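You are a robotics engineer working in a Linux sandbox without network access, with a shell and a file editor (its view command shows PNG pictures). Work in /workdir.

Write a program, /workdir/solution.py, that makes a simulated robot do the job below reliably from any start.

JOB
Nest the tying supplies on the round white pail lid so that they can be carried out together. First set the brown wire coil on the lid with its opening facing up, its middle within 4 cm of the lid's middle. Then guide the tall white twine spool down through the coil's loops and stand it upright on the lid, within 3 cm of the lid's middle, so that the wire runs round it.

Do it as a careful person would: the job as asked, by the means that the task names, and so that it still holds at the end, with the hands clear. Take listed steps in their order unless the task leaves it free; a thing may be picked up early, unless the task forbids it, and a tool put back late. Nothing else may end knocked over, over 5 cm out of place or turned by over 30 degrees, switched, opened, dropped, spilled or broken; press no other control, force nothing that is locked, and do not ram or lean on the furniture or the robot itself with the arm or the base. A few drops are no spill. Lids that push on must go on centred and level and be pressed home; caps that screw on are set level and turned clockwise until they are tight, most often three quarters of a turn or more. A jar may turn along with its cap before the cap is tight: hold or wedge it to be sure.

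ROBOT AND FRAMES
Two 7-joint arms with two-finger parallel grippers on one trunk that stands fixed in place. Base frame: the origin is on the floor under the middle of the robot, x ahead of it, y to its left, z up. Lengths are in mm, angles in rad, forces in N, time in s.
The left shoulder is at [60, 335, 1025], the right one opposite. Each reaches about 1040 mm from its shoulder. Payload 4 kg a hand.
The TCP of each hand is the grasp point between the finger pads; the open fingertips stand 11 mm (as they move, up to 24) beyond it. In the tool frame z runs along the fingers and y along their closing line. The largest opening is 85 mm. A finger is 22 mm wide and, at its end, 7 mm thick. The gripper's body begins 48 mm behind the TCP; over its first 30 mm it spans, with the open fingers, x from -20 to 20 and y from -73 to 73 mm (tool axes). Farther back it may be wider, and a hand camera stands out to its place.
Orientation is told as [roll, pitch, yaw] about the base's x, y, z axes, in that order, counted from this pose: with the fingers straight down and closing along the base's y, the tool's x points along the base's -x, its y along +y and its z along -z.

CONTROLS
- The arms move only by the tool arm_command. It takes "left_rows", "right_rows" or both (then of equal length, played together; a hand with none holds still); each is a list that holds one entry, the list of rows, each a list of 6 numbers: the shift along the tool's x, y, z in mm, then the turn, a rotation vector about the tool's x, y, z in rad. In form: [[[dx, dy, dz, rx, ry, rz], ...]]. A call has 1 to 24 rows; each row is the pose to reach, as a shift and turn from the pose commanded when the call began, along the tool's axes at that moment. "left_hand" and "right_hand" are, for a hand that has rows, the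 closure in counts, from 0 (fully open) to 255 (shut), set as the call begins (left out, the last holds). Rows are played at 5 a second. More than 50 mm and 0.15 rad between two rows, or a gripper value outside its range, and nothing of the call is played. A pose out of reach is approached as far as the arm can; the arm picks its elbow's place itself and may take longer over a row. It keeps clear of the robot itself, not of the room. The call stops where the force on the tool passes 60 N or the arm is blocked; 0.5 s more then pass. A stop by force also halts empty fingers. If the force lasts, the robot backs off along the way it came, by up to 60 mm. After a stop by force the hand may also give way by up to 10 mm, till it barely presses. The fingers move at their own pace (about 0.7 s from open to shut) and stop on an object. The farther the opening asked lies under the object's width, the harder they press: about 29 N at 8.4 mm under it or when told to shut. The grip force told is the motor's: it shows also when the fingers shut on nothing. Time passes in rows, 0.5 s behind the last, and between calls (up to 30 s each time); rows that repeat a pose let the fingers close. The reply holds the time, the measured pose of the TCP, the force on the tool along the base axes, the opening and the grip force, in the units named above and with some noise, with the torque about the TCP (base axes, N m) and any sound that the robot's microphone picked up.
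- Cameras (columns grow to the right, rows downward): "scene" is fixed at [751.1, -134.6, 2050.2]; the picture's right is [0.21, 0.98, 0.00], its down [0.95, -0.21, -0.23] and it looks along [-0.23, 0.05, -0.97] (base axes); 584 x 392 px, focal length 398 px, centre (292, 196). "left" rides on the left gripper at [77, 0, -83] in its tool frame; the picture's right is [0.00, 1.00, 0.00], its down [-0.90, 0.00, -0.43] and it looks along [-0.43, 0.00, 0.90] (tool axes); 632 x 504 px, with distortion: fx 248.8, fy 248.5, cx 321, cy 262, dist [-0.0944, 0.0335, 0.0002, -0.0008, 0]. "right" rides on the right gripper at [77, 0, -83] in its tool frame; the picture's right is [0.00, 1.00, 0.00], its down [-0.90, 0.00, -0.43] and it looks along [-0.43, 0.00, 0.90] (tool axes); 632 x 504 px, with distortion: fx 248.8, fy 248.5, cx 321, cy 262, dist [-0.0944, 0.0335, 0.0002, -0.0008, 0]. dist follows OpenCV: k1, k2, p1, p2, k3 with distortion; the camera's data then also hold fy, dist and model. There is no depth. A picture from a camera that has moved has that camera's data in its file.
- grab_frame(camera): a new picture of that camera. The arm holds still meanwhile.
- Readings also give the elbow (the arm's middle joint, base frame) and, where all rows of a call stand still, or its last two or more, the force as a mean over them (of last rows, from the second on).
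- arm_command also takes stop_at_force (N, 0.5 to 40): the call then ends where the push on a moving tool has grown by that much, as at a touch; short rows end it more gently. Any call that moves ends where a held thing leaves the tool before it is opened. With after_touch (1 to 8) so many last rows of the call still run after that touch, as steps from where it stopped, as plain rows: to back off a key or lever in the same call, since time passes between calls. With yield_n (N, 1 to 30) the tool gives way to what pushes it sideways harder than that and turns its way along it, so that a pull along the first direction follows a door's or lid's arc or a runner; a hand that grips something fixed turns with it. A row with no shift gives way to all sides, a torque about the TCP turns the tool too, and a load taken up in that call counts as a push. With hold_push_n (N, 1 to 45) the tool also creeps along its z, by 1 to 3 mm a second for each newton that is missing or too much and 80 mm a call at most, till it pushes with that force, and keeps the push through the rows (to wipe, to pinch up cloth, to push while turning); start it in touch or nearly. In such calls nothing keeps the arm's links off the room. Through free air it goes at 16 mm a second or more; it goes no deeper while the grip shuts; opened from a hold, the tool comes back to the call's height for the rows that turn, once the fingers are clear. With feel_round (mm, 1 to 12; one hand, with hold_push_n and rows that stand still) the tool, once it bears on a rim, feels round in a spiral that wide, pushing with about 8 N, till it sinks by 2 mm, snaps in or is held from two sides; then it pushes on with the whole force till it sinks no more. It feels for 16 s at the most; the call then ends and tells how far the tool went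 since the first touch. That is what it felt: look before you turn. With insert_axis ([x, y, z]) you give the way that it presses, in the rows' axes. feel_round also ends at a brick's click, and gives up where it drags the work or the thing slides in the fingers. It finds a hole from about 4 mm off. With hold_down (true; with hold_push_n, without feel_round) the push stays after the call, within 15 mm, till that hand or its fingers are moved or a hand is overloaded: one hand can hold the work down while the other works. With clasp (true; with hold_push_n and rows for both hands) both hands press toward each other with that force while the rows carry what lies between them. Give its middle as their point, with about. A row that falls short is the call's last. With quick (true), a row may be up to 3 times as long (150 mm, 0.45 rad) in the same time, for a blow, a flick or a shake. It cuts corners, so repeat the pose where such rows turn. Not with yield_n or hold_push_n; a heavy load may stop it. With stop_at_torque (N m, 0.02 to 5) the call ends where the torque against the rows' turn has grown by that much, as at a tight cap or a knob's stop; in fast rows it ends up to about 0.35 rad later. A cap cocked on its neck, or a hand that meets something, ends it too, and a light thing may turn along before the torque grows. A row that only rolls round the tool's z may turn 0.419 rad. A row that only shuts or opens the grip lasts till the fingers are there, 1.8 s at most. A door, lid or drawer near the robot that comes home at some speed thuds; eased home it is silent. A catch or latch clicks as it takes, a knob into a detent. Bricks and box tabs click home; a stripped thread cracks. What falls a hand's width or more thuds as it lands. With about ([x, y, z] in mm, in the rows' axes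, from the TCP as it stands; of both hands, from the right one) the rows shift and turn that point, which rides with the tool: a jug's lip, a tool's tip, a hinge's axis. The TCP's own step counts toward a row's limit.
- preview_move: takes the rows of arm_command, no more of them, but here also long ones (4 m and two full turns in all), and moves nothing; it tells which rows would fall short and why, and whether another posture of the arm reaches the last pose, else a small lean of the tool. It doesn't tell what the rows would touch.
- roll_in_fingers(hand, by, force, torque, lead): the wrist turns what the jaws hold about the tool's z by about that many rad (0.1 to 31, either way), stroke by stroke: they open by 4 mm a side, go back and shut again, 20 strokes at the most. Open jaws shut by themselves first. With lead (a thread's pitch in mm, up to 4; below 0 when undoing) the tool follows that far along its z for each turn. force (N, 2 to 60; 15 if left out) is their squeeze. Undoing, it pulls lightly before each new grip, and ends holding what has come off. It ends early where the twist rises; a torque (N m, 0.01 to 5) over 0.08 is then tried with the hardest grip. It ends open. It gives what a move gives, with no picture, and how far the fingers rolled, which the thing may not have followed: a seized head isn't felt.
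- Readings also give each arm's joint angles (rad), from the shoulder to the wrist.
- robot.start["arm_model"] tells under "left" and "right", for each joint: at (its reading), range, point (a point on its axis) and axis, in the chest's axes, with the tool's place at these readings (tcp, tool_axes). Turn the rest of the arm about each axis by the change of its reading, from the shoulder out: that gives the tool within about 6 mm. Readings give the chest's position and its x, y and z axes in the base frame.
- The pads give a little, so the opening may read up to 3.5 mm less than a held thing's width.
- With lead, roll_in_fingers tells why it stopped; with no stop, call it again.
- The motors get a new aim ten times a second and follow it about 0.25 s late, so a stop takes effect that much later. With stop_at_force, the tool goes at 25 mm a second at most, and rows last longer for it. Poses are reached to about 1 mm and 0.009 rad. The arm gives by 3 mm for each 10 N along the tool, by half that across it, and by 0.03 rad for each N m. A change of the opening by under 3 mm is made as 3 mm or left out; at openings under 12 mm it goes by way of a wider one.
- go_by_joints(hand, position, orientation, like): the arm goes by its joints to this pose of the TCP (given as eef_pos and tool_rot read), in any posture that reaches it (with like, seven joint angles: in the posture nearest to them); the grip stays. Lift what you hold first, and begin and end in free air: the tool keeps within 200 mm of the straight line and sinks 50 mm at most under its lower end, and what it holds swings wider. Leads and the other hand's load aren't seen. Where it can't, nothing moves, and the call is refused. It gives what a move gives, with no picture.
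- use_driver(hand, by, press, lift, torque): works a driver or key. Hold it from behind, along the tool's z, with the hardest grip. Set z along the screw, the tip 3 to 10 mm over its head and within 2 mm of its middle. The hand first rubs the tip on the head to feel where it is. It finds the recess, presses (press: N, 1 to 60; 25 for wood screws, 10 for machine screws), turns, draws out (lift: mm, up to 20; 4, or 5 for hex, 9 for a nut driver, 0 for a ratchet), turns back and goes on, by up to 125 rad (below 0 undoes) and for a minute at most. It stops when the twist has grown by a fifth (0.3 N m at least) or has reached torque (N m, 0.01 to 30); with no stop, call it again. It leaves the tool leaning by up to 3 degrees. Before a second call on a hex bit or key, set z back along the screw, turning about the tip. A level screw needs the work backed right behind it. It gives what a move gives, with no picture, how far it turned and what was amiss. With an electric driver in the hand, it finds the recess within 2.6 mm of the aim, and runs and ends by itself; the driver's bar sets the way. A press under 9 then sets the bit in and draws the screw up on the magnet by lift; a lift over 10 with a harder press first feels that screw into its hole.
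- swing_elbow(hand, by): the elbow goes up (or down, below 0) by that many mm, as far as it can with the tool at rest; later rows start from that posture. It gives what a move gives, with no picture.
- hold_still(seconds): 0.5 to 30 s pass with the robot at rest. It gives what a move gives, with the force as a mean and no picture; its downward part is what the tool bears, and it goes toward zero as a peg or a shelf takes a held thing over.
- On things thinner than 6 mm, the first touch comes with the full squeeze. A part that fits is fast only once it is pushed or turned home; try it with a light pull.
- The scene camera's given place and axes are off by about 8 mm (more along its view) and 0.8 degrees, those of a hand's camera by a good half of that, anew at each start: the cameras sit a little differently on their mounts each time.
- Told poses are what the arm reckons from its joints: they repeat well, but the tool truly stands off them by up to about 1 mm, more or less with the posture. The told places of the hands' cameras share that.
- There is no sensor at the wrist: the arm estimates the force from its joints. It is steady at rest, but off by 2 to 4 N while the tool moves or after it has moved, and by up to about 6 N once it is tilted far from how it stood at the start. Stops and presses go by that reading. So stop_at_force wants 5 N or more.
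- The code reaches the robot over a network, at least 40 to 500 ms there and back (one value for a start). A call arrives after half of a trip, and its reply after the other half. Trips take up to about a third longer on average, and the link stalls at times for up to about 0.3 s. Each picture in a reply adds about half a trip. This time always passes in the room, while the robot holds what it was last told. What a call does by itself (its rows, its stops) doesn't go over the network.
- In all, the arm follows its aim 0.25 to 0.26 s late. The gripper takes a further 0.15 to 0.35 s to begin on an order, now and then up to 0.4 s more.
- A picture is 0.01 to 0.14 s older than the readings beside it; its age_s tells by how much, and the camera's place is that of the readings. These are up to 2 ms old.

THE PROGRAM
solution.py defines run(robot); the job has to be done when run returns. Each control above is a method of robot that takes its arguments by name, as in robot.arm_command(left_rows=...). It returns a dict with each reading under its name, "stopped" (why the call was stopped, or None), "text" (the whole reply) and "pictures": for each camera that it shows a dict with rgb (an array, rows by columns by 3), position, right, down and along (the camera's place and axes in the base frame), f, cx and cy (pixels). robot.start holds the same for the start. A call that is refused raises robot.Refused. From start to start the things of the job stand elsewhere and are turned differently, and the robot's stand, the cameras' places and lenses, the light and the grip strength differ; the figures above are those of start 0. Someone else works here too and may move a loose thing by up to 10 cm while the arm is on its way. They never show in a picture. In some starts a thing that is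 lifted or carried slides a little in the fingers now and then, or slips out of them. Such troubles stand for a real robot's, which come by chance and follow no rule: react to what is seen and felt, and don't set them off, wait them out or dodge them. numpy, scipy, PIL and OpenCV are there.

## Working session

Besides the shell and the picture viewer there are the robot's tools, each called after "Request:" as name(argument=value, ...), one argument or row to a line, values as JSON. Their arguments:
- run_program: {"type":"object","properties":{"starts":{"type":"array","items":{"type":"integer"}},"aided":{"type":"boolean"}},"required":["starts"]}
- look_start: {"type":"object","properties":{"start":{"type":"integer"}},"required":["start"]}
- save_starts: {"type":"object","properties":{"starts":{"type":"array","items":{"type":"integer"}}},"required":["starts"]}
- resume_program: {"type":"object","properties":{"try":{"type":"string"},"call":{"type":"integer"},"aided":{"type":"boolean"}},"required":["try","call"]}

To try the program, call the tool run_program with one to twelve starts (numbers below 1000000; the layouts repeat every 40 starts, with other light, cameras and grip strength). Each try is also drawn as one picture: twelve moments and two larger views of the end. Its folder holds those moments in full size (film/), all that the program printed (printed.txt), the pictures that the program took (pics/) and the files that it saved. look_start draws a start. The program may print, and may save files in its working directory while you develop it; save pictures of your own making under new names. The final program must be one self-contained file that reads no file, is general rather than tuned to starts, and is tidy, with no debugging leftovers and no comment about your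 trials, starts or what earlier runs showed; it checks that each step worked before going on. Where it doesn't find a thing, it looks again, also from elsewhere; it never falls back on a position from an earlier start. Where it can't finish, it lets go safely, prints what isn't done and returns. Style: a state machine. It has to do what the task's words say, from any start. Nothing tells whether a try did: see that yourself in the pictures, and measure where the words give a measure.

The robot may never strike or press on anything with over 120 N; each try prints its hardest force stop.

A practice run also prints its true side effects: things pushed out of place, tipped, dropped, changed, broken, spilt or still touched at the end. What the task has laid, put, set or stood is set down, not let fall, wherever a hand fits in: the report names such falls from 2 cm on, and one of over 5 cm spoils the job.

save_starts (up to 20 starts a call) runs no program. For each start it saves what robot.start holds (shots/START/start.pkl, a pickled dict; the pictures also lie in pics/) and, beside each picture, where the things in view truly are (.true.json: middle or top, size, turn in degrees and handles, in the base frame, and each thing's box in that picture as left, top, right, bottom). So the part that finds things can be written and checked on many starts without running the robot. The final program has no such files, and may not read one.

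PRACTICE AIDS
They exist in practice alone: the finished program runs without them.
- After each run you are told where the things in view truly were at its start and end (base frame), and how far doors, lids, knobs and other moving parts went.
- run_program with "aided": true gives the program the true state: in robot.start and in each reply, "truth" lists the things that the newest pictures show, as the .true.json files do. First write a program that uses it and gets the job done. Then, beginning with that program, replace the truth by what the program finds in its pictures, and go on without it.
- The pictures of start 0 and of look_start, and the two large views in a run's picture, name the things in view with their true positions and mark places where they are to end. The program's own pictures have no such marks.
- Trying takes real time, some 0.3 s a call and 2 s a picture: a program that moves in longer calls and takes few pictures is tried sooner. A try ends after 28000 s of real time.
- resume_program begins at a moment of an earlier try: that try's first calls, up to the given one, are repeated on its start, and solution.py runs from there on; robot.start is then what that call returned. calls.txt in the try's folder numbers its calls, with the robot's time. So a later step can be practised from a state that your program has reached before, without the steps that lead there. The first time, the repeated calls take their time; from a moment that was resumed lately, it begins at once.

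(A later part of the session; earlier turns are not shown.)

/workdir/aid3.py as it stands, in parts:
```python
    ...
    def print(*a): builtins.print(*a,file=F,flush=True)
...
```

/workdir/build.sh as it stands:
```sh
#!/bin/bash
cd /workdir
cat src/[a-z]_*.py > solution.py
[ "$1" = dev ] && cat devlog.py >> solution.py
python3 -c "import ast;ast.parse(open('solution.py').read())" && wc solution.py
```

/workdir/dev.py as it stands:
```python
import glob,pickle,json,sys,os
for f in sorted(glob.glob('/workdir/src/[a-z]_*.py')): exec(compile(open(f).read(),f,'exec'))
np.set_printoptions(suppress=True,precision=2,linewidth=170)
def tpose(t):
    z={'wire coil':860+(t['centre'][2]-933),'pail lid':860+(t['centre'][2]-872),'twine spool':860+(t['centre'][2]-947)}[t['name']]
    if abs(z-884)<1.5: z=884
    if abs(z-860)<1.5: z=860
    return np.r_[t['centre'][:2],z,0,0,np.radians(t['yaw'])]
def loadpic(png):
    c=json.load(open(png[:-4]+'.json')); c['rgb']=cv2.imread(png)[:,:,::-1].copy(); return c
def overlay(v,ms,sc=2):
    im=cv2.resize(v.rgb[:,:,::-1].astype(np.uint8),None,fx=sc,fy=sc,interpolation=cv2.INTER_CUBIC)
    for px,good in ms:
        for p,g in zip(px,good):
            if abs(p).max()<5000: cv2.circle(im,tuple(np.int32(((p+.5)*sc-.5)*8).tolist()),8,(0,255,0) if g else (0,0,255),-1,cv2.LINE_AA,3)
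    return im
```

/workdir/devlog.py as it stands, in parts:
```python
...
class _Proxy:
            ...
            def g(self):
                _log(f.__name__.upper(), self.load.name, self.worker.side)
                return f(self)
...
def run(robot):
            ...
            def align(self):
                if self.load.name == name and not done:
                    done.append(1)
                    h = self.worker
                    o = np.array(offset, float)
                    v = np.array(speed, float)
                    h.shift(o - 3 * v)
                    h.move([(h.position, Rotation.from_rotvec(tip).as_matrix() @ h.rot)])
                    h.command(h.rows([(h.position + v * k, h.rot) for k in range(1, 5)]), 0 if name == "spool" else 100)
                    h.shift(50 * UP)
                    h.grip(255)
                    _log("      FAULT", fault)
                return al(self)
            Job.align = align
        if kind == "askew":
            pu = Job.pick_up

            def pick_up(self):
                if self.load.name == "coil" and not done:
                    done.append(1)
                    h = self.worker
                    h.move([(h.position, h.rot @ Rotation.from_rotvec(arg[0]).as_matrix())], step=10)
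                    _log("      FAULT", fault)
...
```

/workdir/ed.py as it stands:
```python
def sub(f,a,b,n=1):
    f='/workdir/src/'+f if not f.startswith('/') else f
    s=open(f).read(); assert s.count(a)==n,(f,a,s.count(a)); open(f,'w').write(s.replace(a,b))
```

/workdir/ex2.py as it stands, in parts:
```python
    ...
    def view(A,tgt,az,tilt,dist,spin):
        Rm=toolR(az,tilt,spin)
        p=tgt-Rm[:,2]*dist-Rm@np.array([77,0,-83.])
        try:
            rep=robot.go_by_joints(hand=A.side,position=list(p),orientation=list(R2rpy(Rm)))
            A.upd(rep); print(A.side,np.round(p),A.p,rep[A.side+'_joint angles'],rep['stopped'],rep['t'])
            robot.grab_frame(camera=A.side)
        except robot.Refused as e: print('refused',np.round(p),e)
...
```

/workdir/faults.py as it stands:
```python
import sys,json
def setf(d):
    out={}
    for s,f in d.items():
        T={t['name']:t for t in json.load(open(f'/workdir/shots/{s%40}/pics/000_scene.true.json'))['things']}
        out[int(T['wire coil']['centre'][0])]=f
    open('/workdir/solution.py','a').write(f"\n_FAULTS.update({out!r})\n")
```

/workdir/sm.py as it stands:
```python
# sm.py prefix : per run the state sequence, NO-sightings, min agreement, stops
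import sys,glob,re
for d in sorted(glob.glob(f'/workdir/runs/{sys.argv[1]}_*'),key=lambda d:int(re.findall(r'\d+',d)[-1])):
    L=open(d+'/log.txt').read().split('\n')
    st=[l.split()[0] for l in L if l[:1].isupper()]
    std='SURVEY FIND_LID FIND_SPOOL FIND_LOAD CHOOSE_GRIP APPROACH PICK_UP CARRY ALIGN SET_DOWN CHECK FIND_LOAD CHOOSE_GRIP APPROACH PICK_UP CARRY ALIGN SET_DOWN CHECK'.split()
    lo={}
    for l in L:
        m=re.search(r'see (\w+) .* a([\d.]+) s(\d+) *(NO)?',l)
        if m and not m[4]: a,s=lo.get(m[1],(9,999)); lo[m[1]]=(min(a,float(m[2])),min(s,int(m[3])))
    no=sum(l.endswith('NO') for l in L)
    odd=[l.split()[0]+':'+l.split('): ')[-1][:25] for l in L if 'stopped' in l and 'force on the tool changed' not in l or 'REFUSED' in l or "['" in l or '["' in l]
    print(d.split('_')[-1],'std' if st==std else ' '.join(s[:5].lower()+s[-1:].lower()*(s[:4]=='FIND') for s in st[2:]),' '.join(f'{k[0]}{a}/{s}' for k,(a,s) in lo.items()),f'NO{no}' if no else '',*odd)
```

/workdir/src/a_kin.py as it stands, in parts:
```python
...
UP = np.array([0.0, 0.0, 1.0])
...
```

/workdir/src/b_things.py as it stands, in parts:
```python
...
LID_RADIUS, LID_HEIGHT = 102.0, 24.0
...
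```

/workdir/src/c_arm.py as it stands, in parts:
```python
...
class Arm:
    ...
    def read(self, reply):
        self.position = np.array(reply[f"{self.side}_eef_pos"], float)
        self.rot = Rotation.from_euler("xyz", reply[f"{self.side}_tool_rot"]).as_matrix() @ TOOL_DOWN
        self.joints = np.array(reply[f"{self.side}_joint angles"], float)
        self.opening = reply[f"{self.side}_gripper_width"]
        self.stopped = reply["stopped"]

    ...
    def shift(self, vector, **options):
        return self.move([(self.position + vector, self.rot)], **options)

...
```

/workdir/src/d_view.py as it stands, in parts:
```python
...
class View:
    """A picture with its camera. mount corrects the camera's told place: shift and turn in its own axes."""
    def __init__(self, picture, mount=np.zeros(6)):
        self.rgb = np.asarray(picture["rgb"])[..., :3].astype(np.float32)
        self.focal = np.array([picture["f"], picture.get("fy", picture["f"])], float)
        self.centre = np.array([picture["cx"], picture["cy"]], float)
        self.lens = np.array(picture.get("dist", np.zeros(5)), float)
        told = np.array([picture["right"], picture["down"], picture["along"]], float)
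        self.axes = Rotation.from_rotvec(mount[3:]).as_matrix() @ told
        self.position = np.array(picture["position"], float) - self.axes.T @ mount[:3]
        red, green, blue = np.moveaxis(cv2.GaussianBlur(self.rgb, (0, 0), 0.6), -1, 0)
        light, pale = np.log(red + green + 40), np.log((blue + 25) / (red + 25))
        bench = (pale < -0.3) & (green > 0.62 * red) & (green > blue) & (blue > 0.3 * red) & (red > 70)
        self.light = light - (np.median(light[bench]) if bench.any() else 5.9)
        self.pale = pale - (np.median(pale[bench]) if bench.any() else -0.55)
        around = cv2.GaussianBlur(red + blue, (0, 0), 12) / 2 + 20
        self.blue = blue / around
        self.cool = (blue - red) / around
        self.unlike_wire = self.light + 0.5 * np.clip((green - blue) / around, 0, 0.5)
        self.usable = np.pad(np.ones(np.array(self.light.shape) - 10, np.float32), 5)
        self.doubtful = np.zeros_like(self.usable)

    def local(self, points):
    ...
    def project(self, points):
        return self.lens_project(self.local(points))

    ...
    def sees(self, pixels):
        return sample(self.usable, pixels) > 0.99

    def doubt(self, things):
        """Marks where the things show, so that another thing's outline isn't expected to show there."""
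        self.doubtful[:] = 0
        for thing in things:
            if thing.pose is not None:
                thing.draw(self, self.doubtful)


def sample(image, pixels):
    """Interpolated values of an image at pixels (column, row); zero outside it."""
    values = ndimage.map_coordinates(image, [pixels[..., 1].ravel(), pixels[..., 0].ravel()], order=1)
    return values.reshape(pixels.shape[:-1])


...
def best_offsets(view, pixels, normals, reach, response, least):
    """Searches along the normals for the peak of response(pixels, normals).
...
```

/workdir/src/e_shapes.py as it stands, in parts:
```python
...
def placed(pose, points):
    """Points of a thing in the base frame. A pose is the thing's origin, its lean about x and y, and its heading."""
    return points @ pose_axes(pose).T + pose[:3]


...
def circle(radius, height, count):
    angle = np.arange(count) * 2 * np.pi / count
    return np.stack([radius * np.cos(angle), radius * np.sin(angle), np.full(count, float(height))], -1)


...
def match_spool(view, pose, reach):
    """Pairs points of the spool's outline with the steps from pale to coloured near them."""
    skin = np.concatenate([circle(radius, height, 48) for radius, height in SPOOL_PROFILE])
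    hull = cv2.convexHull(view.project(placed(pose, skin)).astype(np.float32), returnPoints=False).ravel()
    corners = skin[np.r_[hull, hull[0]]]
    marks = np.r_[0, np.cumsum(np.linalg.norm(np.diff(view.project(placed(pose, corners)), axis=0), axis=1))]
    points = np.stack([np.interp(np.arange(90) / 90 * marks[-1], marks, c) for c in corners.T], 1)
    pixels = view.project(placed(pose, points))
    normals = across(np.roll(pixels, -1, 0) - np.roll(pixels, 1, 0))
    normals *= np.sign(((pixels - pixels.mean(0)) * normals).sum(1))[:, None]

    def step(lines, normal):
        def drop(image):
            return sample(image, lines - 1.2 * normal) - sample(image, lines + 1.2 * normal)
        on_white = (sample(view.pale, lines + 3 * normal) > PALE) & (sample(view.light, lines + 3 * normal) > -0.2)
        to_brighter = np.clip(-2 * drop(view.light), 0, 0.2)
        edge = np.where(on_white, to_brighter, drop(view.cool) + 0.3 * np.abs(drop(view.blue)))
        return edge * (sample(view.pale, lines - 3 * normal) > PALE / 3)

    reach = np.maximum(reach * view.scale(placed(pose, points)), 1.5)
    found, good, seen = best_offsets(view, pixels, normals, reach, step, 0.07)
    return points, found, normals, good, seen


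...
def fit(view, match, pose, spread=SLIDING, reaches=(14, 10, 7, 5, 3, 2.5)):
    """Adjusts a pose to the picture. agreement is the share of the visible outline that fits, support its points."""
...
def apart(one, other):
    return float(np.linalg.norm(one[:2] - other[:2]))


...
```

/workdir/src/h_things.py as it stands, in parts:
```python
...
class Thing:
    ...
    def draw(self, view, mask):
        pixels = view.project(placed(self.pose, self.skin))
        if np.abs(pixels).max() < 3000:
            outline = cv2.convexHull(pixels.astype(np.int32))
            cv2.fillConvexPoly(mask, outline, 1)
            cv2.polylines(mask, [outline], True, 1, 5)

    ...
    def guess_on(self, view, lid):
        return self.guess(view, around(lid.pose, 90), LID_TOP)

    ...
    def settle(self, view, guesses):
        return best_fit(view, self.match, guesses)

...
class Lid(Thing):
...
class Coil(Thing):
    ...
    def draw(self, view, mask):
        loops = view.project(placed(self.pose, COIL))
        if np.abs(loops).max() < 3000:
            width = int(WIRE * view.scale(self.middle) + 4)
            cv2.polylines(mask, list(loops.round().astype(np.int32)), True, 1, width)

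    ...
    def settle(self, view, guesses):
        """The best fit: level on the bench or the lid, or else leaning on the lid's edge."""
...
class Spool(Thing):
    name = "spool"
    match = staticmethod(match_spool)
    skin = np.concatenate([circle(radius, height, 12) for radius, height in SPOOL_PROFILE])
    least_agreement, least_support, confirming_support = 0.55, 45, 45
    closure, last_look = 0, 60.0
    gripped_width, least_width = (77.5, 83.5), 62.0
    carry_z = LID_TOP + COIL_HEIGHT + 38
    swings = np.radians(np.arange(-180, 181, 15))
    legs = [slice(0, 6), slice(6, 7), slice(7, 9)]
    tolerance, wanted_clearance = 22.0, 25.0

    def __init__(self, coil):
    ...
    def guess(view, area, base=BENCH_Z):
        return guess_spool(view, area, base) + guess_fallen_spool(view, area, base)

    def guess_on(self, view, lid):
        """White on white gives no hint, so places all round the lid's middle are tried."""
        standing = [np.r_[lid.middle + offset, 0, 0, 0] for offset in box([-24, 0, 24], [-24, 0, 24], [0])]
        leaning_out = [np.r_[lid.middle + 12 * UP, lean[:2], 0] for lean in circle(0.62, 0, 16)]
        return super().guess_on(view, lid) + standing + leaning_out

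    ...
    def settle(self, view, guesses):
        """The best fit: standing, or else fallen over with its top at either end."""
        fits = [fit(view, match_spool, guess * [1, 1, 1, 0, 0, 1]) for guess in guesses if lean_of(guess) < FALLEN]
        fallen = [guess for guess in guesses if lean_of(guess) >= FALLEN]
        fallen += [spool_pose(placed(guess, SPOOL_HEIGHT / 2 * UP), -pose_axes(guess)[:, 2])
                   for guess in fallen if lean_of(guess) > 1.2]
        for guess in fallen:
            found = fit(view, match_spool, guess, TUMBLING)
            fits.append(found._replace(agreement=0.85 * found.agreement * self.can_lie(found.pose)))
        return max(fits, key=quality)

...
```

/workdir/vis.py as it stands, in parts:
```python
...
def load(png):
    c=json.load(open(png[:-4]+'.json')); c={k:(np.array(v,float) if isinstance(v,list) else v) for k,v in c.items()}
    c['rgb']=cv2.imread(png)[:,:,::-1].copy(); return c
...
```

```bash
cd /workdir && ls -la src && ls runs/*/tr.pkl | wc -l && ls runs/018_start11 && ls shots | wc -l && ls shots/3 shots/3/pics && sed -n '/^class Thing/,/^class Coil/p' src/h_things.py && sed -n '/def guess_on(self, view, lid):\n        """White/,+6p' src/h_things.py; grep -n -A6 'White on white' src/h_things.py; grep -n -A22 'def align' src/i_job.py
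```

```text
total 88
drwxr-xr-x  2 agent agent  4096 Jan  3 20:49 .
drwxr-xr-x 10 agent agent  4096 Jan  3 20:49 ..
-rw-r--r--  1 agent agent  5589 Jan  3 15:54 a_kin.py
-rw-r--r--  1 agent agent  1879 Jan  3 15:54 b_things.py
-rw-r--r--  1 agent agent  3140 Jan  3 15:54 c_arm.py
-rw-r--r--  1 agent agent  4672 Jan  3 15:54 d_view.py
-rw-r--r--  1 agent agent 11677 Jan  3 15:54 e_shapes.py
-rw-r--r--  1 agent agent  5303 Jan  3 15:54 f_hand.py
-rw-r--r--  1 agent agent  5107 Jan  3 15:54 g_plan.py
-rw-r--r--  1 agent agent 10955 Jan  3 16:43 h_things.py
-rw-r--r--  1 agent agent 13382 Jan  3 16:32 i_job.py
71
calls.txt
film.png
log.txt
printed.txt
solution.py
tr.pkl
30
shots/3:
pics
start.pkl

shots/3/pics:
000_left.json
000_left.png
000_left.true.json
000_right.json
000_right.png
000_right.true.json
000_scene.json
000_scene.png
000_scene.true.json
class Thing:
    """A thing of the job. Its pose is the latest that was seen, its home the place where it was first seen."""

    def __init__(self):
        self.pose, self.home = None, None
        self.covers, self.failed_grips, self.is_set_down = [], [], False

    @property
    def middle(self):
        return self.pose[:3]

    def draw(self, view, mask):
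        pixels = view.project(placed(self.pose, self.skin))
        if np.abs(pixels).max() < 3000:
            outline = cv2.convexHull(pixels.astype(np.int32))
            cv2.fillConvexPoly(mask, outline, 1)
            cv2.polylines(mask, [outline], True, 1, 5)

    def glimpse(self, view, area):
        """Takes the likeliest place in a distant picture as the place to look at first."""
        self.pose = best_fit(view, self.match, self.guess(view, area)).pose

    def see(self, view, area, lid):
        """Searches the last place, an area of the bench, and the lid if it lies there. True if the thing was found."""
        view.doubt(self.covers)
        guesses = [self.pose, *self.guess(view, area)]
        if lid is not None and lid is not self and inside(lid.pose, area):
            guesses += self.guess_on(view, lid)
        return self.accept(self.settle(view, guesses))

    def guess_on(self, view, lid):
        return self.guess(view, around(lid.pose, 90), LID_TOP)

    def see_again(self, view, lid):
        """Looks where the thing was, then round that place. True if it was found."""
        view.doubt(self.covers)
        found = self.settle(view, [self.pose])
        if found.agreement > 0.7 and apart(found.pose, self.pose) < 10 and self.accept(found, self.confirming_support):
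            return True
        return self.see(view, around(self.pose, 140), lid)

    def settle(self, view, guesses):
        return best_fit(view, self.match, guesses)

    def accept(self, found, least_support=None):
        trusted = found.agreement > self.least_agreement and found.support >= (least_support or self.least_support)
        if trusted:
            self.pose = found.pose
            if self.home is None:
                self.home = np.r_[self.middle[:2], BENCH_Z]
        return trusted


class Lid(Thing):
    name = "lid"
    match, guess = staticmethod(match_lid), staticmethod(guess_lid)
    skin = circle(LID_RADIUS, LID_HEIGHT, 30)
    least_agreement, least_support, confirming_support = 0.6, 30, 30

    @property
    def middle(self):
        return np.r_[self.pose[:2], LID_TOP]


class Coil(Thing):
167:        """White on white gives no hint, so places all round the lid's middle are tried."""
168-        standing = [np.r_[lid.middle + offset, 0, 0, 0] for offset in box([-24, 0, 24], [-24, 0, 24], [0])]
169-        leaning_out = [np.r_[lid.middle + 12 * UP, lean[:2], 0] for lean in circle(0.62, 0, 16)]
170-        return super().guess_on(view, lid) + standing + leaning_out
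171-
172-    def glimpse(self, view, area):
173-        self.pose = best_fit(view, match_spool, guess_spool(view, area)).pose
239:    def align(self):
240-        """Levels the load and centres it over the lid, as the other hand's camera sees both."""
241-        hand, load = self.worker, self.load
242-        for may_turn in (True, True, False, False, False, False):
243-            if not self.holds_load():
244-                break
245-            self.track_load()
246-            view = self.look(self.watcher)
247-            if not self.lid.see_again(view, None):
248-                self.take_post(self.watcher, aside=0.5)
249-                continue
250-            if load.see_held(view):
251-                self.grip = grip_on(load.pose, hand.position, hand.rot)
252-            centred, level = holding(self.grip, np.r_[self.lid.pose[:2], load.carry_z], turn("z", load.pose[5]))
253-            must_turn = may_turn and lean_of(load.pose) > 0.04
254-            if apart(centred, hand.position) < 3 and not must_turn:
255-                return self.set_down
256-            hand.move([(centred, level if must_turn else hand.rot)], step=15)
257-        return self.recover
258-
259-    def set_down(self):
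260-        load = self.load
261-        self.track_load()
```

```bash
cd /workdir && python3 - <<'E'
from ed import sub
sub('d_view.py','''        self.doubtful = np.zeros_like(self.usable)
''','''        self.doubtful, self.other_outlines = np.zeros_like(self.usable), np.zeros_like(self.usable)
''')
sub('d_view.py','''        """Marks where the things show, so that another thing's outline isn't expected to show there."""
        self.doubtful[:] = 0
        for thing in things:
            if thing.pose is not None:
                thing.draw(self, self.doubtful)''','''        """Marks where the things show: another thing's outline may be hidden there, or be mistaken for theirs."""
        self.doubtful[:], self.other_outlines[:] = 0, 0
        for thing in things:
            thing.draw(self)''')
sub('h_things.py','''    def draw(self, view, mask):
        pixels = view.project(placed(self.pose, self.skin))
        if np.abs(pixels).max() < 3000:
            outline = cv2.convexHull(pixels.astype(np.int32))
            cv2.fillConvexPoly(mask, outline, 1)
            cv2.polylines(mask, [outline], True, 1, 5)''','''    def draw(self, view):
        pixels = view.project(placed(self.pose, self.skin))
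        if np.abs(pixels).max() < 3000:
            outline = cv2.convexHull(pixels.round().astype(np.int32))
            cv2.fillConvexPoly(view.doubtful, outline, 1)
            for mask in (view.doubtful, view.other_outlines):
                cv2.polylines(mask, [outline], True, 1, 5)''')
sub('h_things.py','''    def draw(self, view, mask):
        loops''','''    def draw(self, view):
        loops''')
sub('h_things.py','cv2.polylines(mask, list(loops','cv2.polylines(view.doubtful, list(loops')
sub('h_things.py','skin = circle(LID_RADIUS, LID_HEIGHT, 30)','skin = np.r_[circle(LID_RADIUS, 0, 30), circle(LID_RADIUS, LID_HEIGHT, 30)]')
sub('e_shapes.py','''    found, good, seen = best_offsets(view, pixels, normals, reach, step, 0.07)
    return points, found, normals, good, seen''','''    found, good, seen = best_offsets(view, pixels, normals, reach, step, 0.07)
    return points, found, normals, good & (sample(view.other_outlines, found) < 0.5), seen''')
E
cat > t15.py <<'E'
# phantom test: look for the spool on the lid in pictures where it is not there / true support where it is
exec(open('dev.py').read())
from multiprocessing import Pool
def work(d):
    out=[]
    for r in pickle.load(open(d,'rb')):
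        P=r['poses']; T=r['truth']
        if not all(k in T for k in ('coil','lid')) or abs(T['coil']['centre'][2]-957)>2 or r['opening']<84 or r['other'][2]<84: continue
        v=View(r['pic'],r['mount']); v.usable=r['usable'].astype(np.float32)
        if not v.sees(v.project(P['lid'][None,:3]))[0] or np.linalg.norm(v.position-P['lid'][:3])>620: continue
        L,C=Lid(),Coil(); S=Spool(C); L.covers=[C,S]; C.covers=[S]; S.covers=[L,C]
        L.pose=P['lid']; C.pose=P['coil']; S.pose=tpose(T['spool']) if 'spool' in T else None
        on=S.pose is not None and apart(S.pose,L.pose)<60
        if S.pose is not None and not on and apart(S.pose,L.pose)<260: continue
        if on and T['spool']['tilt']>3: continue
        v.doubt(S.covers)
        f=S.settle(v,[S.pose] if on else S.guess_on(v,L)); g=S.settle(v,[np.r_[L.middle,0,0,0]])
        out.append((on,int(f.support),round(f.agreement,2),int(g.support),round(g.agreement,2),d[5:-7]+':'+str(r['n'])))
    return out
if __name__=='__main__':
    R=sum(Pool(2).map(work,sorted(glob.glob('runs/01[35678]_*/tr.pkl'))),[])
    print('true',sorted((x[1],x[5]) for x in R if x[0])[:14],sum(x[0] for x in R)); print('phantom',sorted((x[1] for x in R if not x[0] and x[2]>.55),reverse=True)[:20],len(R))
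    print('phantom at middle',sorted(((x[3],float(x[4])) for x in R if not x[0]),reverse=True)[:10])
E
OMP_NUM_THREADS=1 timeout 550 python3 t15.py
```

```text
true [(42, '018_start14:75'), (43, '017_start14:75'), (45, '013_start26:61'), (45, '018_start23:78'), (46, '013_start25:47'), (46, '013_start26:62'), (46, '013_start28:50'), (47, '015_start0:49'), (48, '017_start23:73'), (48, '018_start23:77'), (49, '013_start29:48'), (49, '017_start23:74'), (50, '013_start22:47'), (50, '013_start25:48')] 65
phantom [43, 43, 43, 42, 42, 42, 41, 40, 40, 40, 39, 39, 38, 38, 37, 37, 37, 37, 36, 36] 203
phantom at middle [(23, 0.43), (19, 0.58), (18, 0.5), (18, 0.37), (18, 0.35), (17, 0.77), (17, 0.35), (16, 0.59), (16, 0.53), (15, 0.54)]
```

```bash
cd /workdir && python3 - <<'E'
from ed import sub
sub('h_things.py','confirming_support = 0.55, 45, 45','confirming_support = 0.55, 47, 34')
s=open('/workdir/devlog.py').read()
s=s.replace("                    h.shift(o - 3 * v)\n","                    h.shift((o - 3 * v) * [1, 1, 0])\n                    h.shift(o * UP)\n")
open('/workdir/devlog.py','w').write(s)
E
./build.sh dev && python3 - <<'E'
import faults
faults.setf({5:('askew',(0,0.17,0)), 7:('askew',(0,-0.2,0)),
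 10:('drop','spool',(0,290,-150),(0,0,0),(0.8,0,0)),
 21:('drop','spool',(0,280,-150),(0,0,0),(0.7,0.3,0)),
})
E
```

```text
 1441  8067 67416 solution.py
```

Request:
run_program(
  starts=[5,7,10,21],
  aided=true,
)

```text
start 5: the program ran to its end; ended at 145 s after 53 calls; force stops 0; side effects: none; picture: runs/019_start5/film.png
truly, at the start (base frame, mm): wire coil middle [466.0, -408.0, 933.0], turned 125.0 degrees; pail lid middle [410.0, -24.0, 872.0], turned -166.0 degrees; twine spool middle [432.0, 308.0, 947.0], turned 10.0 degrees; lye beaker middle [638.0, -133.0, 895.0], turned -90.0 degrees; magnetic stir bar middle [657.0, -223.0, 864.0], turned -100.0 degrees; methanol beaker middle [727.0, -234.0, 908.0], turned -90.0 degrees; glass stirring rod middle [574.0, 234.0, 864.0], turned -178.0 degrees; fuel beaker middle [648.0, 67.0, 908.0], turned -90.0 degrees; oil beaker middle [738.0, -44.0, 908.0], turned -90.0 degrees
truly, at the end (base frame, mm): wire coil middle [410.0, -18.0, 957.0], turned 110.0 degrees; pail lid middle [410.0, -23.0, 872.0], turned -166.0 degrees; twine spool middle [408.0, -27.0, 971.0], turned -34.0 degrees; glass stirring rod middle [574.0, 234.0, 864.0], turned -178.0 degrees; tag roll middle [619.0, 387.0, 885.0], turned 180.0 degrees; lye beaker middle [638.0, -133.0, 895.0], turned -90.0 degrees; magnetic stir bar middle [657.0, -223.0, 864.0], turned -100.0 degrees
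truly, parts that move: stirrer hotplate heat dial turns from 0 (shut) to 140 (open) degrees: 0 at the start, 0 to 0 on the way, 0 at the end; stirrer hotplate stir switch turns from 0 (shut) to 70 (open) degrees: 0 at the start, 0 to 0 on the way, 0 at the end; flow cup cock turns from 0 (shut) to 90 (open) degrees: -0 at the start, -0 to -0 on the way, -0 at the end; label printer print key slides from 0 (shut) to 5 (open) mm: -0 at the start, -0 to -0 on the way, -0 at the end; acidity meter switch slides from 0 (shut) to 12 (open) mm: -0 at the start, -0 to -0 on the way, -0 at the end; bench scale tare key slides from 0 (shut) to 5 (open) mm: -0 at the start, -0 to -0 on the way, -0 at the end
Done: the coil lies on the lid and the spool stands inside it.

start 7: the program ran to its end; ended at 145 s after 55 calls; force stops 0; side effects: none; picture: runs/019_start7/film.png
truly, at the start (base frame, mm): wire coil middle [460.0, -533.0, 933.0], turned 23.0 degrees; pail lid middle [403.0, -38.0, 872.0], turned 163.0 degrees; twine spool middle [375.0, 289.0, 947.0], turned 98.0 degrees; glass stirring rod middle [582.0, 199.0, 864.0], turned 180.0 degrees; fuel beaker middle [649.0, 29.0, 908.0], turned -92.0 degrees; catch beaker middle [753.0, 114.0, 908.0], turned -92.0 degrees; lye beaker middle [631.0, -170.0, 895.0], turned -92.0 degrees; tag roll middle [633.0, 350.0, 885.0], turned 178.0 degrees; oil beaker middle [734.0, -85.0, 908.0], turned -92.0 degrees; magnetic stir bar middle [647.0, -261.0, 864.0], turned -102.0 degrees; methanol beaker middle [716.0, -274.0, 908.0], turned -92.0 degrees; flow cup cock middle [880.0, 3.0, 1028.0], turned to -0.0 degrees (shut 0.0, open 90.0)
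truly, at the end (base frame, mm): wire coil middle [403.0, -39.0, 957.0], turned 83.0 degrees; pail lid middle [403.0, -38.0, 872.0], turned 163.0 degrees; twine spool middle [399.0, -43.0, 971.0], turned 98.0 degrees; glass stirring rod middle [582.0, 199.0, 864.0], turned 180.0 degrees; tag roll middle [633.0, 350.0, 885.0], turned 178.0 degrees; lye beaker middle [631.0, -170.0, 895.0], turned -92.0 degrees; magnetic stir bar middle [647.0, -261.0, 864.0], turned -102.0 degrees
truly, parts that move: flow cup cock turns from 0 (shut) to 90 (open) degrees: -0 at the start, -0 to -0 on the way, -0 at the end; tube spinner switch turns from 0 (shut) to 70 (open) degrees: 0 at the start, 0 to 0 on the way, 0 at the end; stirrer hotplate stir switch turns from 0 (shut) to 70 (open) degrees: 0 at the start, 0 to 0 on the way, 0 at the end; stirrer hotplate heat dial turns from 0 (shut) to 140 (open) degrees: 0 at the start, 0 to 0 on the way, 0 at the end; acidity meter switch slides from 0 (shut) to 12 (open) mm: -0 at the start, -0 to -0 on the way, -0 at the end
Done: the coil lies on the lid and the spool stands inside it.

start 10: the program ran to its end; ended at 238 s after 102 calls; force stops 0; side effects: none; picture: runs/019_start10/film.png
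truly, at the start (base frame, mm): wire coil middle [525.0, -434.0, 933.0], turned 108.0 degrees; pail lid middle [396.0, 38.0, 872.0], turned -17.0 degrees; twine spool middle [492.0, 462.0, 947.0], turned -3.0 degrees; glass stirring rod middle [565.0, 261.0, 864.0], turned -176.0 degrees; fuel beaker middle [645.0, 96.0, 908.0], turned -88.0 degrees; lye beaker middle [640.0, -104.0, 895.0], turned -88.0 degrees; magnetic stir bar middle [663.0, -194.0, 864.0], turned -98.0 degrees; tag roll middle [605.0, 415.0, 885.0], turned -178.0 degrees; methanol beaker middle [733.0, -202.0, 908.0], turned -88.0 degrees; catch beaker middle [742.0, 189.0, 908.0], turned -88.0 degrees; oil beaker middle [738.0, -11.0, 908.0], turned -88.0 degrees
truly, at the end (base frame, mm): wire coil middle [394.0, 39.0, 957.0], turned 108.0 degrees; pail lid middle [396.0, 38.0, 872.0], turned -17.0 degrees; twine spool middle [396.0, 33.0, 971.0], turned -76.0 degrees; glass stirring rod middle [565.0, 261.0, 864.0], turned -176.0 degrees; tag roll middle [605.0, 415.0, 885.0], turned -178.0 degrees; lye beaker middle [640.0, -104.0, 895.0], turned -88.0 degrees
truly, parts that move: acidity meter switch slides from 0 (shut) to 12 (open) mm: -0 at the start, -0 to -0 on the way, -0 at the end; stirrer hotplate heat dial turns from 0 (shut) to 140 (open) degrees: 0 at the start, 0 to 0 on the way, 0 at the end; tube spinner switch turns from 0 (shut) to 70 (open) degrees: 0 at the start, 0 to 0 on the way, 0 at the end; stirrer hotplate stir switch turns from 0 (shut) to 70 (open) degrees: 0 at the start, 0 to 0 on the way, 0 at the end; flow cup cock turns from 0 (shut) to 90 (open) degrees: -0 at the start, -0 to -0 on the way, -0 at the end; label printer print key slides from 0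 (shut) to 5 (open) mm: -0 at the start, -0 to -0 on the way, -0 at the end; bench scale tare key slides from 0 (shut) to 5 (open) mm: -0 at the start, -0 to -0 on the way, -0 at the end
Done: the coil lies on the lid and the spool stands inside it.

start 21: the program ran to its end; ended at 237 s after 98 calls; force stops 0; side effects: none; picture: runs/019_start21/film.png
truly, at the start (base frame, mm): wire coil middle [716.0, -439.0, 933.0], turned 39.0 degrees; pail lid middle [638.0, -8.0, 872.0], turned -2.0 degrees; twine spool middle [673.0, 477.0, 947.0], turned 103.0 degrees
truly, at the end (base frame, mm): wire coil middle [639.0, -7.0, 957.0], turned 69.0 degrees; pail lid middle [638.0, -8.0, 872.0], turned -2.0 degrees; twine spool middle [637.0, -12.0, 971.0], turned 87.0 degrees; glass stirring rod middle [805.0, 278.0, 864.0], turned -177.0 degrees; tag roll middle [847.0, 431.0, 885.0], turned -179.0 degrees; fuel beaker middle [884.0, 112.0, 908.0], turned -89.0 degrees
truly, parts that move: tube spinner switch turns from 0 (shut) to 70 (open) degrees: 0 at the start, 0 to 0 on the way, 0 at the end; stirrer hotplate stir switch turns from 0 (shut) to 70 (open) degrees: 0 at the start, 0 to 0 on the way, 0 at the end; stirrer hotplate heat dial turns from 0 (shut) to 140 (open) degrees: 0 at the start, 0 to 0 on the way, 0 at the end; flow cup cock turns from 0 (shut) to 90 (open) degrees: -0 at the start, -0 to -0 on the way, -0 at the end; acidity meter switch slides from 0 (shut) to 12 (open) mm: -0 at the start, -0 to -0 on the way, -0 at the end; bench scale tare key slides from 0 (shut) to 5 (open) mm: -0 at the start, -0 to -0 on the way, -0 at the end; label printer print key slides from 0 (shut) to 5 (open) mm: -0 at the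 start, -0 to -0 on the way, -0 at the end
Done: the coil lies on the lid and the spool stands inside it.
```

```bash
cd /workdir && python3 sm.py 019 | cut -c1-420; for s in 5 7; do sed -n '/^ALIGN coil/,/^SET_DOWN/p' runs/019_start$s/log.txt | grep "see coil"; done; for s in 10 21; do sed -n '/FAULT/,$p' runs/019_start$s/log.txt | grep -o "spool:\[.*t[0-9]*$\|see spool.*\|plan None\|^PICK.*\|^SET.*" | sed 's/  */ /g' | uniq | tr '\n' ';'; echo; echo; done
```

```text
start5 std l0.84/54 s0.69/44 c0.78/65 
start7 std l0.86/46 s0.7/57 c0.92/63 
start10 find_l find_d choos appro pick_ carry align set_d check find_d choos appro pick_ carry align recov check find_d choos choos appro pick_ carry set_d check find_d choos appro pick_ carry align set_d check l0.9/55 s0.71/49 c0.96/63 NO2 #52:    #52 arm_c left t129 [
start21 find_l find_d choos appro pick_ carry align set_d check find_d choos appro pick_ carry align recov check find_d choos choos appro pick_ carry set_d check find_d choos appro pick_ carry align set_d check l0.97/54 s0.8/54 c0.92/59 NO1 #45:    #45 arm_c left t109 [
      see coil (414,-27,920 l9 h110) a0.85 s99 
      see coil (410,-20,926 l0 h110) a0.91 s107 
      see coil (408,-32,924 l11 h83) a0.98 s119 
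      see coil (405,-40,924 l0 h83) a0.97 s122 
spool:[392. 313. 900.] y-2 t90;see spool (392,401,902 l89 h0) a0.85 s90 ;plan None;spool:[392. 313. 900.] y-2 t90;see spool (394,400,904 l90 h0) a0.85 s90 ;spool:[392. 313. 900.] y-2 t90;see spool (395,399,904 l90 h0) a0.85 s90 ;PICK_UP spool left;spool:[392. 313. 923.] y-2 t90;SET_DOWN spool left;spool:[495. 455. 948.] y-13 t0;see spool (495,455,860 l0 h45) a0.83 s54 ;spool:[495. 455. 948.] y-13 t0;see spool (496,458,860 l0 h45) a1.00 s14 NO;see spool (619,506,900 l88 h0) a0.85 s21 NO;spool:[495. 455. 948.] y-13 t0;see spool (495,456,860 l0 h45) a0.87 s78 ;spool:[495. 455. 948.] y-13 t0;see spool (494,457,860 l0 h45) a0.78 s70 ;spool:[495. 455. 948.] y-13 t0;see spool (493,457,860 l0 h45) a0.71 s64 ;PICK_UP spool left;spool:[495. 455. 975.] y-13 t0;spool:[ 395. 33. 1155.] y-76 t1;SET_DOWN spool left;spool:[396. 33. 971.] y-76 t0;see spool (398,37,884 l0 h-15) a0.91 s49 ;

spool:[696. 268. 900.] y59 t90;see spool (621,314,901 l89 h0) a0.83 s88 ;plan None;spool:[696. 268. 900.] y59 t90;see spool (622,312,904 l91 h0) a0.85 s90 ;spool:[696. 268. 900.] y59 t90;see spool (622,312,904 l91 h0) a0.85 s90 ;PICK_UP spool left;spool:[696. 269. 924.] y59 t90;SET_DOWN spool left;spool:[680. 476. 948.] y87 t0;see spool (679,473,860 l0 h-1) a0.98 s54 ;spool:[680. 476. 948.] y87 t0;see spool (657,320,860 l0 h0) a0.30 s11 NO;spool:[680. 476. 948.] y87 t0;see spool (683,477,860 l0 h-1) a0.82 s74 ;spool:[680. 476. 948.] y87 t0;see spool (679,476,860 l0 h-1) a0.94 s85 ;spool:[680. 476. 948.] y87 t0;see spool (679,476,860 l0 h-1) a0.96 s86 ;PICK_UP spool left;spool:[680. 475. 973.] y87 t0;spool:[ 637. -12. 1154.] y87 t0;SET_DOWN spool left;spool:[637. -12. 971.] y87 t0;see spool (638,-8,884 l0 h-1) a0.97 s62 ;
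```

```bash
cd /workdir && python3 - <<'E'
from ed import sub
sub('h_things.py','fits = [fit(view, match_spool, guess * [1, 1, 1, 0, 0, 1]) for','fits = [fit(view, match_spool, np.r_[guess[:3], 0, 0, 0]) for')
s=open('/workdir/devlog.py').read()
s=s.replace('''        if kind == "askew":''','''        if kind == "drop" and len(arg) == 5:
            mp = make_plan

            def blocked(arm, load, *a):
                if load.name == "coil" and done:
                    done.append(2)
                return None if done == [1] and load.name == "spool" else mp(arm, load, *a)
            globals()["make_plan"] = blocked
        if kind == "askew":''')
open('/workdir/devlog.py','w').write(s)
E
./build.sh dev && python3 - <<'E'
import faults
faults.setf({
 22:('drop','spool',(0,0,-130),(0,0,0),(0.45,0,0),1),
 28:('drop','spool',(0,0,-130),(0,0,0),(-0.4,0,0)),
})
E
```

```text
 1449  8102 67748 solution.py
```

Request:
run_program(
  starts=[22,28],
  aided=true,
)

```text
start 22: the program ran to its end; ended at 530 s after 178 calls; force stops 0; side effects: twine ball was dropped, not set down; twine spool was let fall 5 cm into its place; picture: runs/020_start22/film.png
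truly, at the start (base frame, mm): wire coil middle [540.0, -410.0, 933.0], turned -123.0 degrees; pail lid middle [494.0, -45.0, 872.0], turned 177.0 degrees; twine spool middle [535.0, 404.0, 947.0], turned 53.0 degrees; lye beaker middle [692.0, -114.0, 895.0], turned -92.0 degrees; magnetic stir bar middle [709.0, -205.0, 864.0], turned -102.0 degrees; methanol beaker middle [778.0, -218.0, 908.0], turned -92.0 degrees
truly, at the end (base frame, mm): wire coil middle [494.0, -43.0, 957.0], turned -101.0 degrees; pail lid middle [494.0, -45.0, 872.0], turned 177.0 degrees; twine spool middle [495.0, -46.0, 971.0], turned 90.0 degrees; glass stirring rod middle [643.0, 256.0, 864.0], turned 180.0 degrees; fuel beaker middle [711.0, 85.0, 908.0], turned -92.0 degrees; tag roll middle [694.0, 406.0, 885.0], turned 178.0 degrees; magnetic stir bar middle [709.0, -205.0, 864.0], turned -102.0 degrees; lye beaker middle [692.0, -114.0, 895.0], turned -92.0 degrees
truly, parts that move: stirrer hotplate heat dial turns from 0 (shut) to 140 (open) degrees: 0 at the start, 0 to 0 on the way, 0 at the end; acidity meter switch slides from 0 (shut) to 12 (open) mm: -0 at the start, -0 to -0 on the way, -0 at the end; bench scale tare key slides from 0 (shut) to 5 (open) mm: -0 at the start, -0 to -0 on the way, -0 at the end; label printer print key slides from 0 (shut) to 5 (open) mm: -0 at the start, -0 to -0 on the way, -0 at the end; flow cup cock turns from 0 (shut) to 90 (open) degrees: -0 at the start, -0 to -0 on the way, -0 at the end; stirrer hotplate stir switch turns from 0 (shut) to 70 (open) degrees: 0 at the start, 0 to 0 on the way, 0 at the end
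Done: the coil lies on the lid and the spool stands inside it.

start 28: the program ran to its end; ended at 276 s after 110 calls; force stops 0; side effects: twine ball tipped; twine ball was dropped, not set down; twine spool was let fall 10 cm into its place; picture: runs/020_start28/film.png
truly, at the start (base frame, mm): wire coil middle [488.0, -416.0, 933.0], turned 95.0 degrees; pail lid middle [492.0, -110.0, 872.0], turned 78.0 degrees; twine spool middle [541.0, 501.0, 947.0], turned -61.0 degrees; glass stirring rod middle [634.0, 328.0, 864.0], turned -176.0 degrees; fuel beaker middle [715.0, 164.0, 908.0], turned -88.0 degrees; lye beaker middle [713.0, -37.0, 895.0], turned -88.0 degrees; magnetic stir bar middle [736.0, -126.0, 864.0], turned -98.0 degrees; oil beaker middle [809.0, 57.0, 908.0], turned -88.0 degrees; catch beaker middle [811.0, 258.0, 908.0], turned -88.0 degrees; methanol beaker middle [806.0, -133.0, 908.0], turned -88.0 degrees; tag roll middle [673.0, 482.0, 885.0], turned -178.0 degrees
truly, at the end (base frame, mm): wire coil middle [488.0, -417.0, 933.0], turned 66.0 degrees; pail lid middle [492.0, -110.0, 872.0], turned 78.0 degrees; twine spool middle [470.0, -66.0, 923.0], turned 177.0 degrees; tag roll middle [673.0, 482.0, 885.0], turned -178.0 degrees; acidity meter switch middle [666.0, 660.0, 886.0], slid to -0.0 (shut 0.0, open 12.0); acidity meter middle [663.0, 731.0, 871.0], turned -178.0 degrees; sealed oil tube middle [800.0, -493.0, 919.0], turned -178.0 degrees; sealed oil tube middle [802.0, -533.0, 919.0], turned -178.0 degrees; glass stirring rod middle [634.0, 328.0, 864.0], turned -176.0 degrees; sealed oil tube middle [803.0, -573.0, 919.0], turned -178.0 degrees; sealed oil tube middle [805.0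, -613.0, 919.0], turned -178.0 degrees; bench sponge middle [709.0, -717.0, 878.0]; tube stand middle [803.0, -553.0, 883.0], turned -178.0 degrees; jar lid middle [806.0, -733.0, 942.0], turned -100.0 degrees; titration beaker middle [814.0, -343.0, 898.0], turned -88.0 degrees; wash water beaker middle [782.0, 767.0, 908.0], turned -88.0 degrees
truly, parts that move: acidity meter switch slides from 0 (shut) to 12 (open) mm: -0 at the start, -0 to -0 on the way, -0 at the end; tube spinner switch turns from 0 (shut) to 70 (open) degrees: 0 at the start, 0 to 0 on the way, 0 at the end; stirrer hotplate heat dial turns from 0 (shut) to 140 (open) degrees: 0 at the start, 0 to 0 on the way, 0 at the end; stirrer hotplate stir switch turns from 0 (shut) to 70 (open) degrees: 0 at the start, 0 to 0 on the way, 0 at the end; bench scale tare key slides from 0 (shut) to 5 (open) mm: -0 at the start, -0 to -0 on the way, -0 at the end; label printer print key slides from 0 (shut) to 5 (open) mm: -0 at the start, -0 to -0 on the way, -0 at the end; flow cup cock turns from 0 (shut) to 90 (open) degrees: -0 at the start, -0 to -0 on the way, -0 at the end
Not done: the coil is not on the lid, and the spool does not stand inside the coil; the spool was not found.
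```

```bash
cd /workdir && python3 sm.py 020 | cut -c1-520; for s in 28; do sed -n '/FAULT/,$p' runs/020_start$s/log.txt | grep -o "#[0-9]* look\|spool:\[.*t[0-9]*$\|see spool.*\|plan None\|^PICK.*\|^SET.*\|^BACK.*\|^RECO.*\|thud" | sed 's/  */ /g' | head -60| tr '\n' ';'; echo; echo; done; cat sm.py
```

```text
start22 find_l find_d choos appro pick_ carry align set_d check find_d choos appro pick_ carry align recov check find_d choos choos find_d choos appro pick_ recov check find_l find_d choos find_d choos appro pick_ carry set_d check find_l find_d choos appro pick_ carry set_d check find_l find_d choos appro pick_ carry align set_d check find_d choos appro pick_ carry align set_d check l0.73/44 s0.67/43 c0.83/34 NO1 #71:    #71 arm_c left t212 [
start28 find_l find_d choos appro pick_ carry align set_d check find_d choos appro pick_ carry align recov check find_d choos choos find_d choos appro pick_ carry set_d check find_l give_ l0.9/52 s0.85/49 c0.9/28 NO15
RECOVER spool left;#54 look;spool:[470. -66. 923.] y177 t87;#56 look;spool:[470. -66. 923.] y177 t87;see spool (471,-152,922 l87 h-0) a0.85 s46 NO;#58 look;spool:[470. -66. 923.] y177 t87;see spool (479,21,923 l73 h-0) a0.85 s49 ;plan None;plan None;plan None;plan None;#61 look;spool:[470. -66. 923.] y177 t87;plan None;#65 look;spool:[470. -66. 923.] y177 t87;#67 look;spool:[470. -66. 923.] y177 t87;PICK_UP coil right;#72 look;spool:[470. -66. 923.] y177 t87;SET_DOWN coil right;#81 look;spool:[470. -66. 923.] y177 t87;#82 look;spool:[470. -66. 923.] y177 t87;#84 look;spool:[470. -66. 923.] y177 t87;see spool (464,16,924 l100 h-0) a0.64 s24 NO;#86 look;spool:[470. -66. 923.] y177 t87;see spool (335,-52,899 l84 h0) a0.36 s38 NO;#88 look;spool:[470. -66. 923.] y177 t87;see spool (319,-67,860 l0 h0) a0.23 s21 NO;#90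 look;spool:[470. -66. 923.] y177 t87;see spool (466,-153,921 l86 h-0) a0.85 s44 NO;#92 look;spool:[470. -66. 923.] y177 t87;see spool (809,278,893 l100 h0) a0.37 s39 NO;#94 look;spool:[470. -66. 923.] y177 t87;see spool (476,-157,972 l103 h-0) a0.79 s41 NO;#96 look;spool:[470. -66. 923.] y177 t87;see spool (469,36,923 l82 h-0) a0.85 s14 NO;#98 look;spool:[470. -66. 923.] y177 t87;see spool (478,20,929 l80 h-0) a0.64 s43 NO;#100 look;spool:[470. -66. 923.] y177 t87;see spool (832,250,860 l0 h-0) a0.31 s25 NO;#102 look;spool:[470. -66. 923.] y177 t87;see spool (787,-521,860 l0 h0) a0.31 s28 NO;#104 look;spool:[470. -66. 923.] y177 t87;

# sm.py prefix : per run the state sequence, NO-sightings, min agreement, stops
import sys,glob,re
for d in sorted(glob.glob(f'/workdir/runs/{sys.argv[1]}_*'),key=lambda d:int(re.findall(r'\d+',d)[-1])):
    L=open(d+'/log.txt').read().split('\n')
    st=[l.split()[0] for l in L if l[:1].isupper()]
    std='SURVEY FIND_LID FIND_SPOOL FIND_LOAD CHOOSE_GRIP APPROACH PICK_UP CARRY ALIGN SET_DOWN CHECK FIND_LOAD CHOOSE_GRIP APPROACH PICK_UP CARRY ALIGN SET_DOWN CHECK'.split()
    lo={}
    for l in L:
        m=re.search(r'see (\w+) .* a([\d.]+) s(\d+) *(NO)?',l)
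        if m and not m[4]: a,s=lo.get(m[1],(9,999)); lo[m[1]]=(min(a,float(m[2])),min(s,int(m[3])))
    no=sum(l.endswith('NO') for l in L)
    odd=[l.split()[0]+':'+l.split('): ')[-1][:25] for l in L if 'stopped' in l and 'force on the tool changed' not in l or 'REFUSED' in l or "['" in l or '["' in l]
    print(d.split('_')[-1],'std' if st==std else ' '.join(s[:5].lower()+s[-1:].lower()*(s[:4]=='FIND') for s in st[2:]),' '.join(f'{k[0]}{a}/{s}' for k,(a,s) in lo.items()),f'NO{no}' if no else '',*odd)
```

```bash
cd /workdir && ./build.sh dev
```

```text
 1449  8102 67748 solution.py
```

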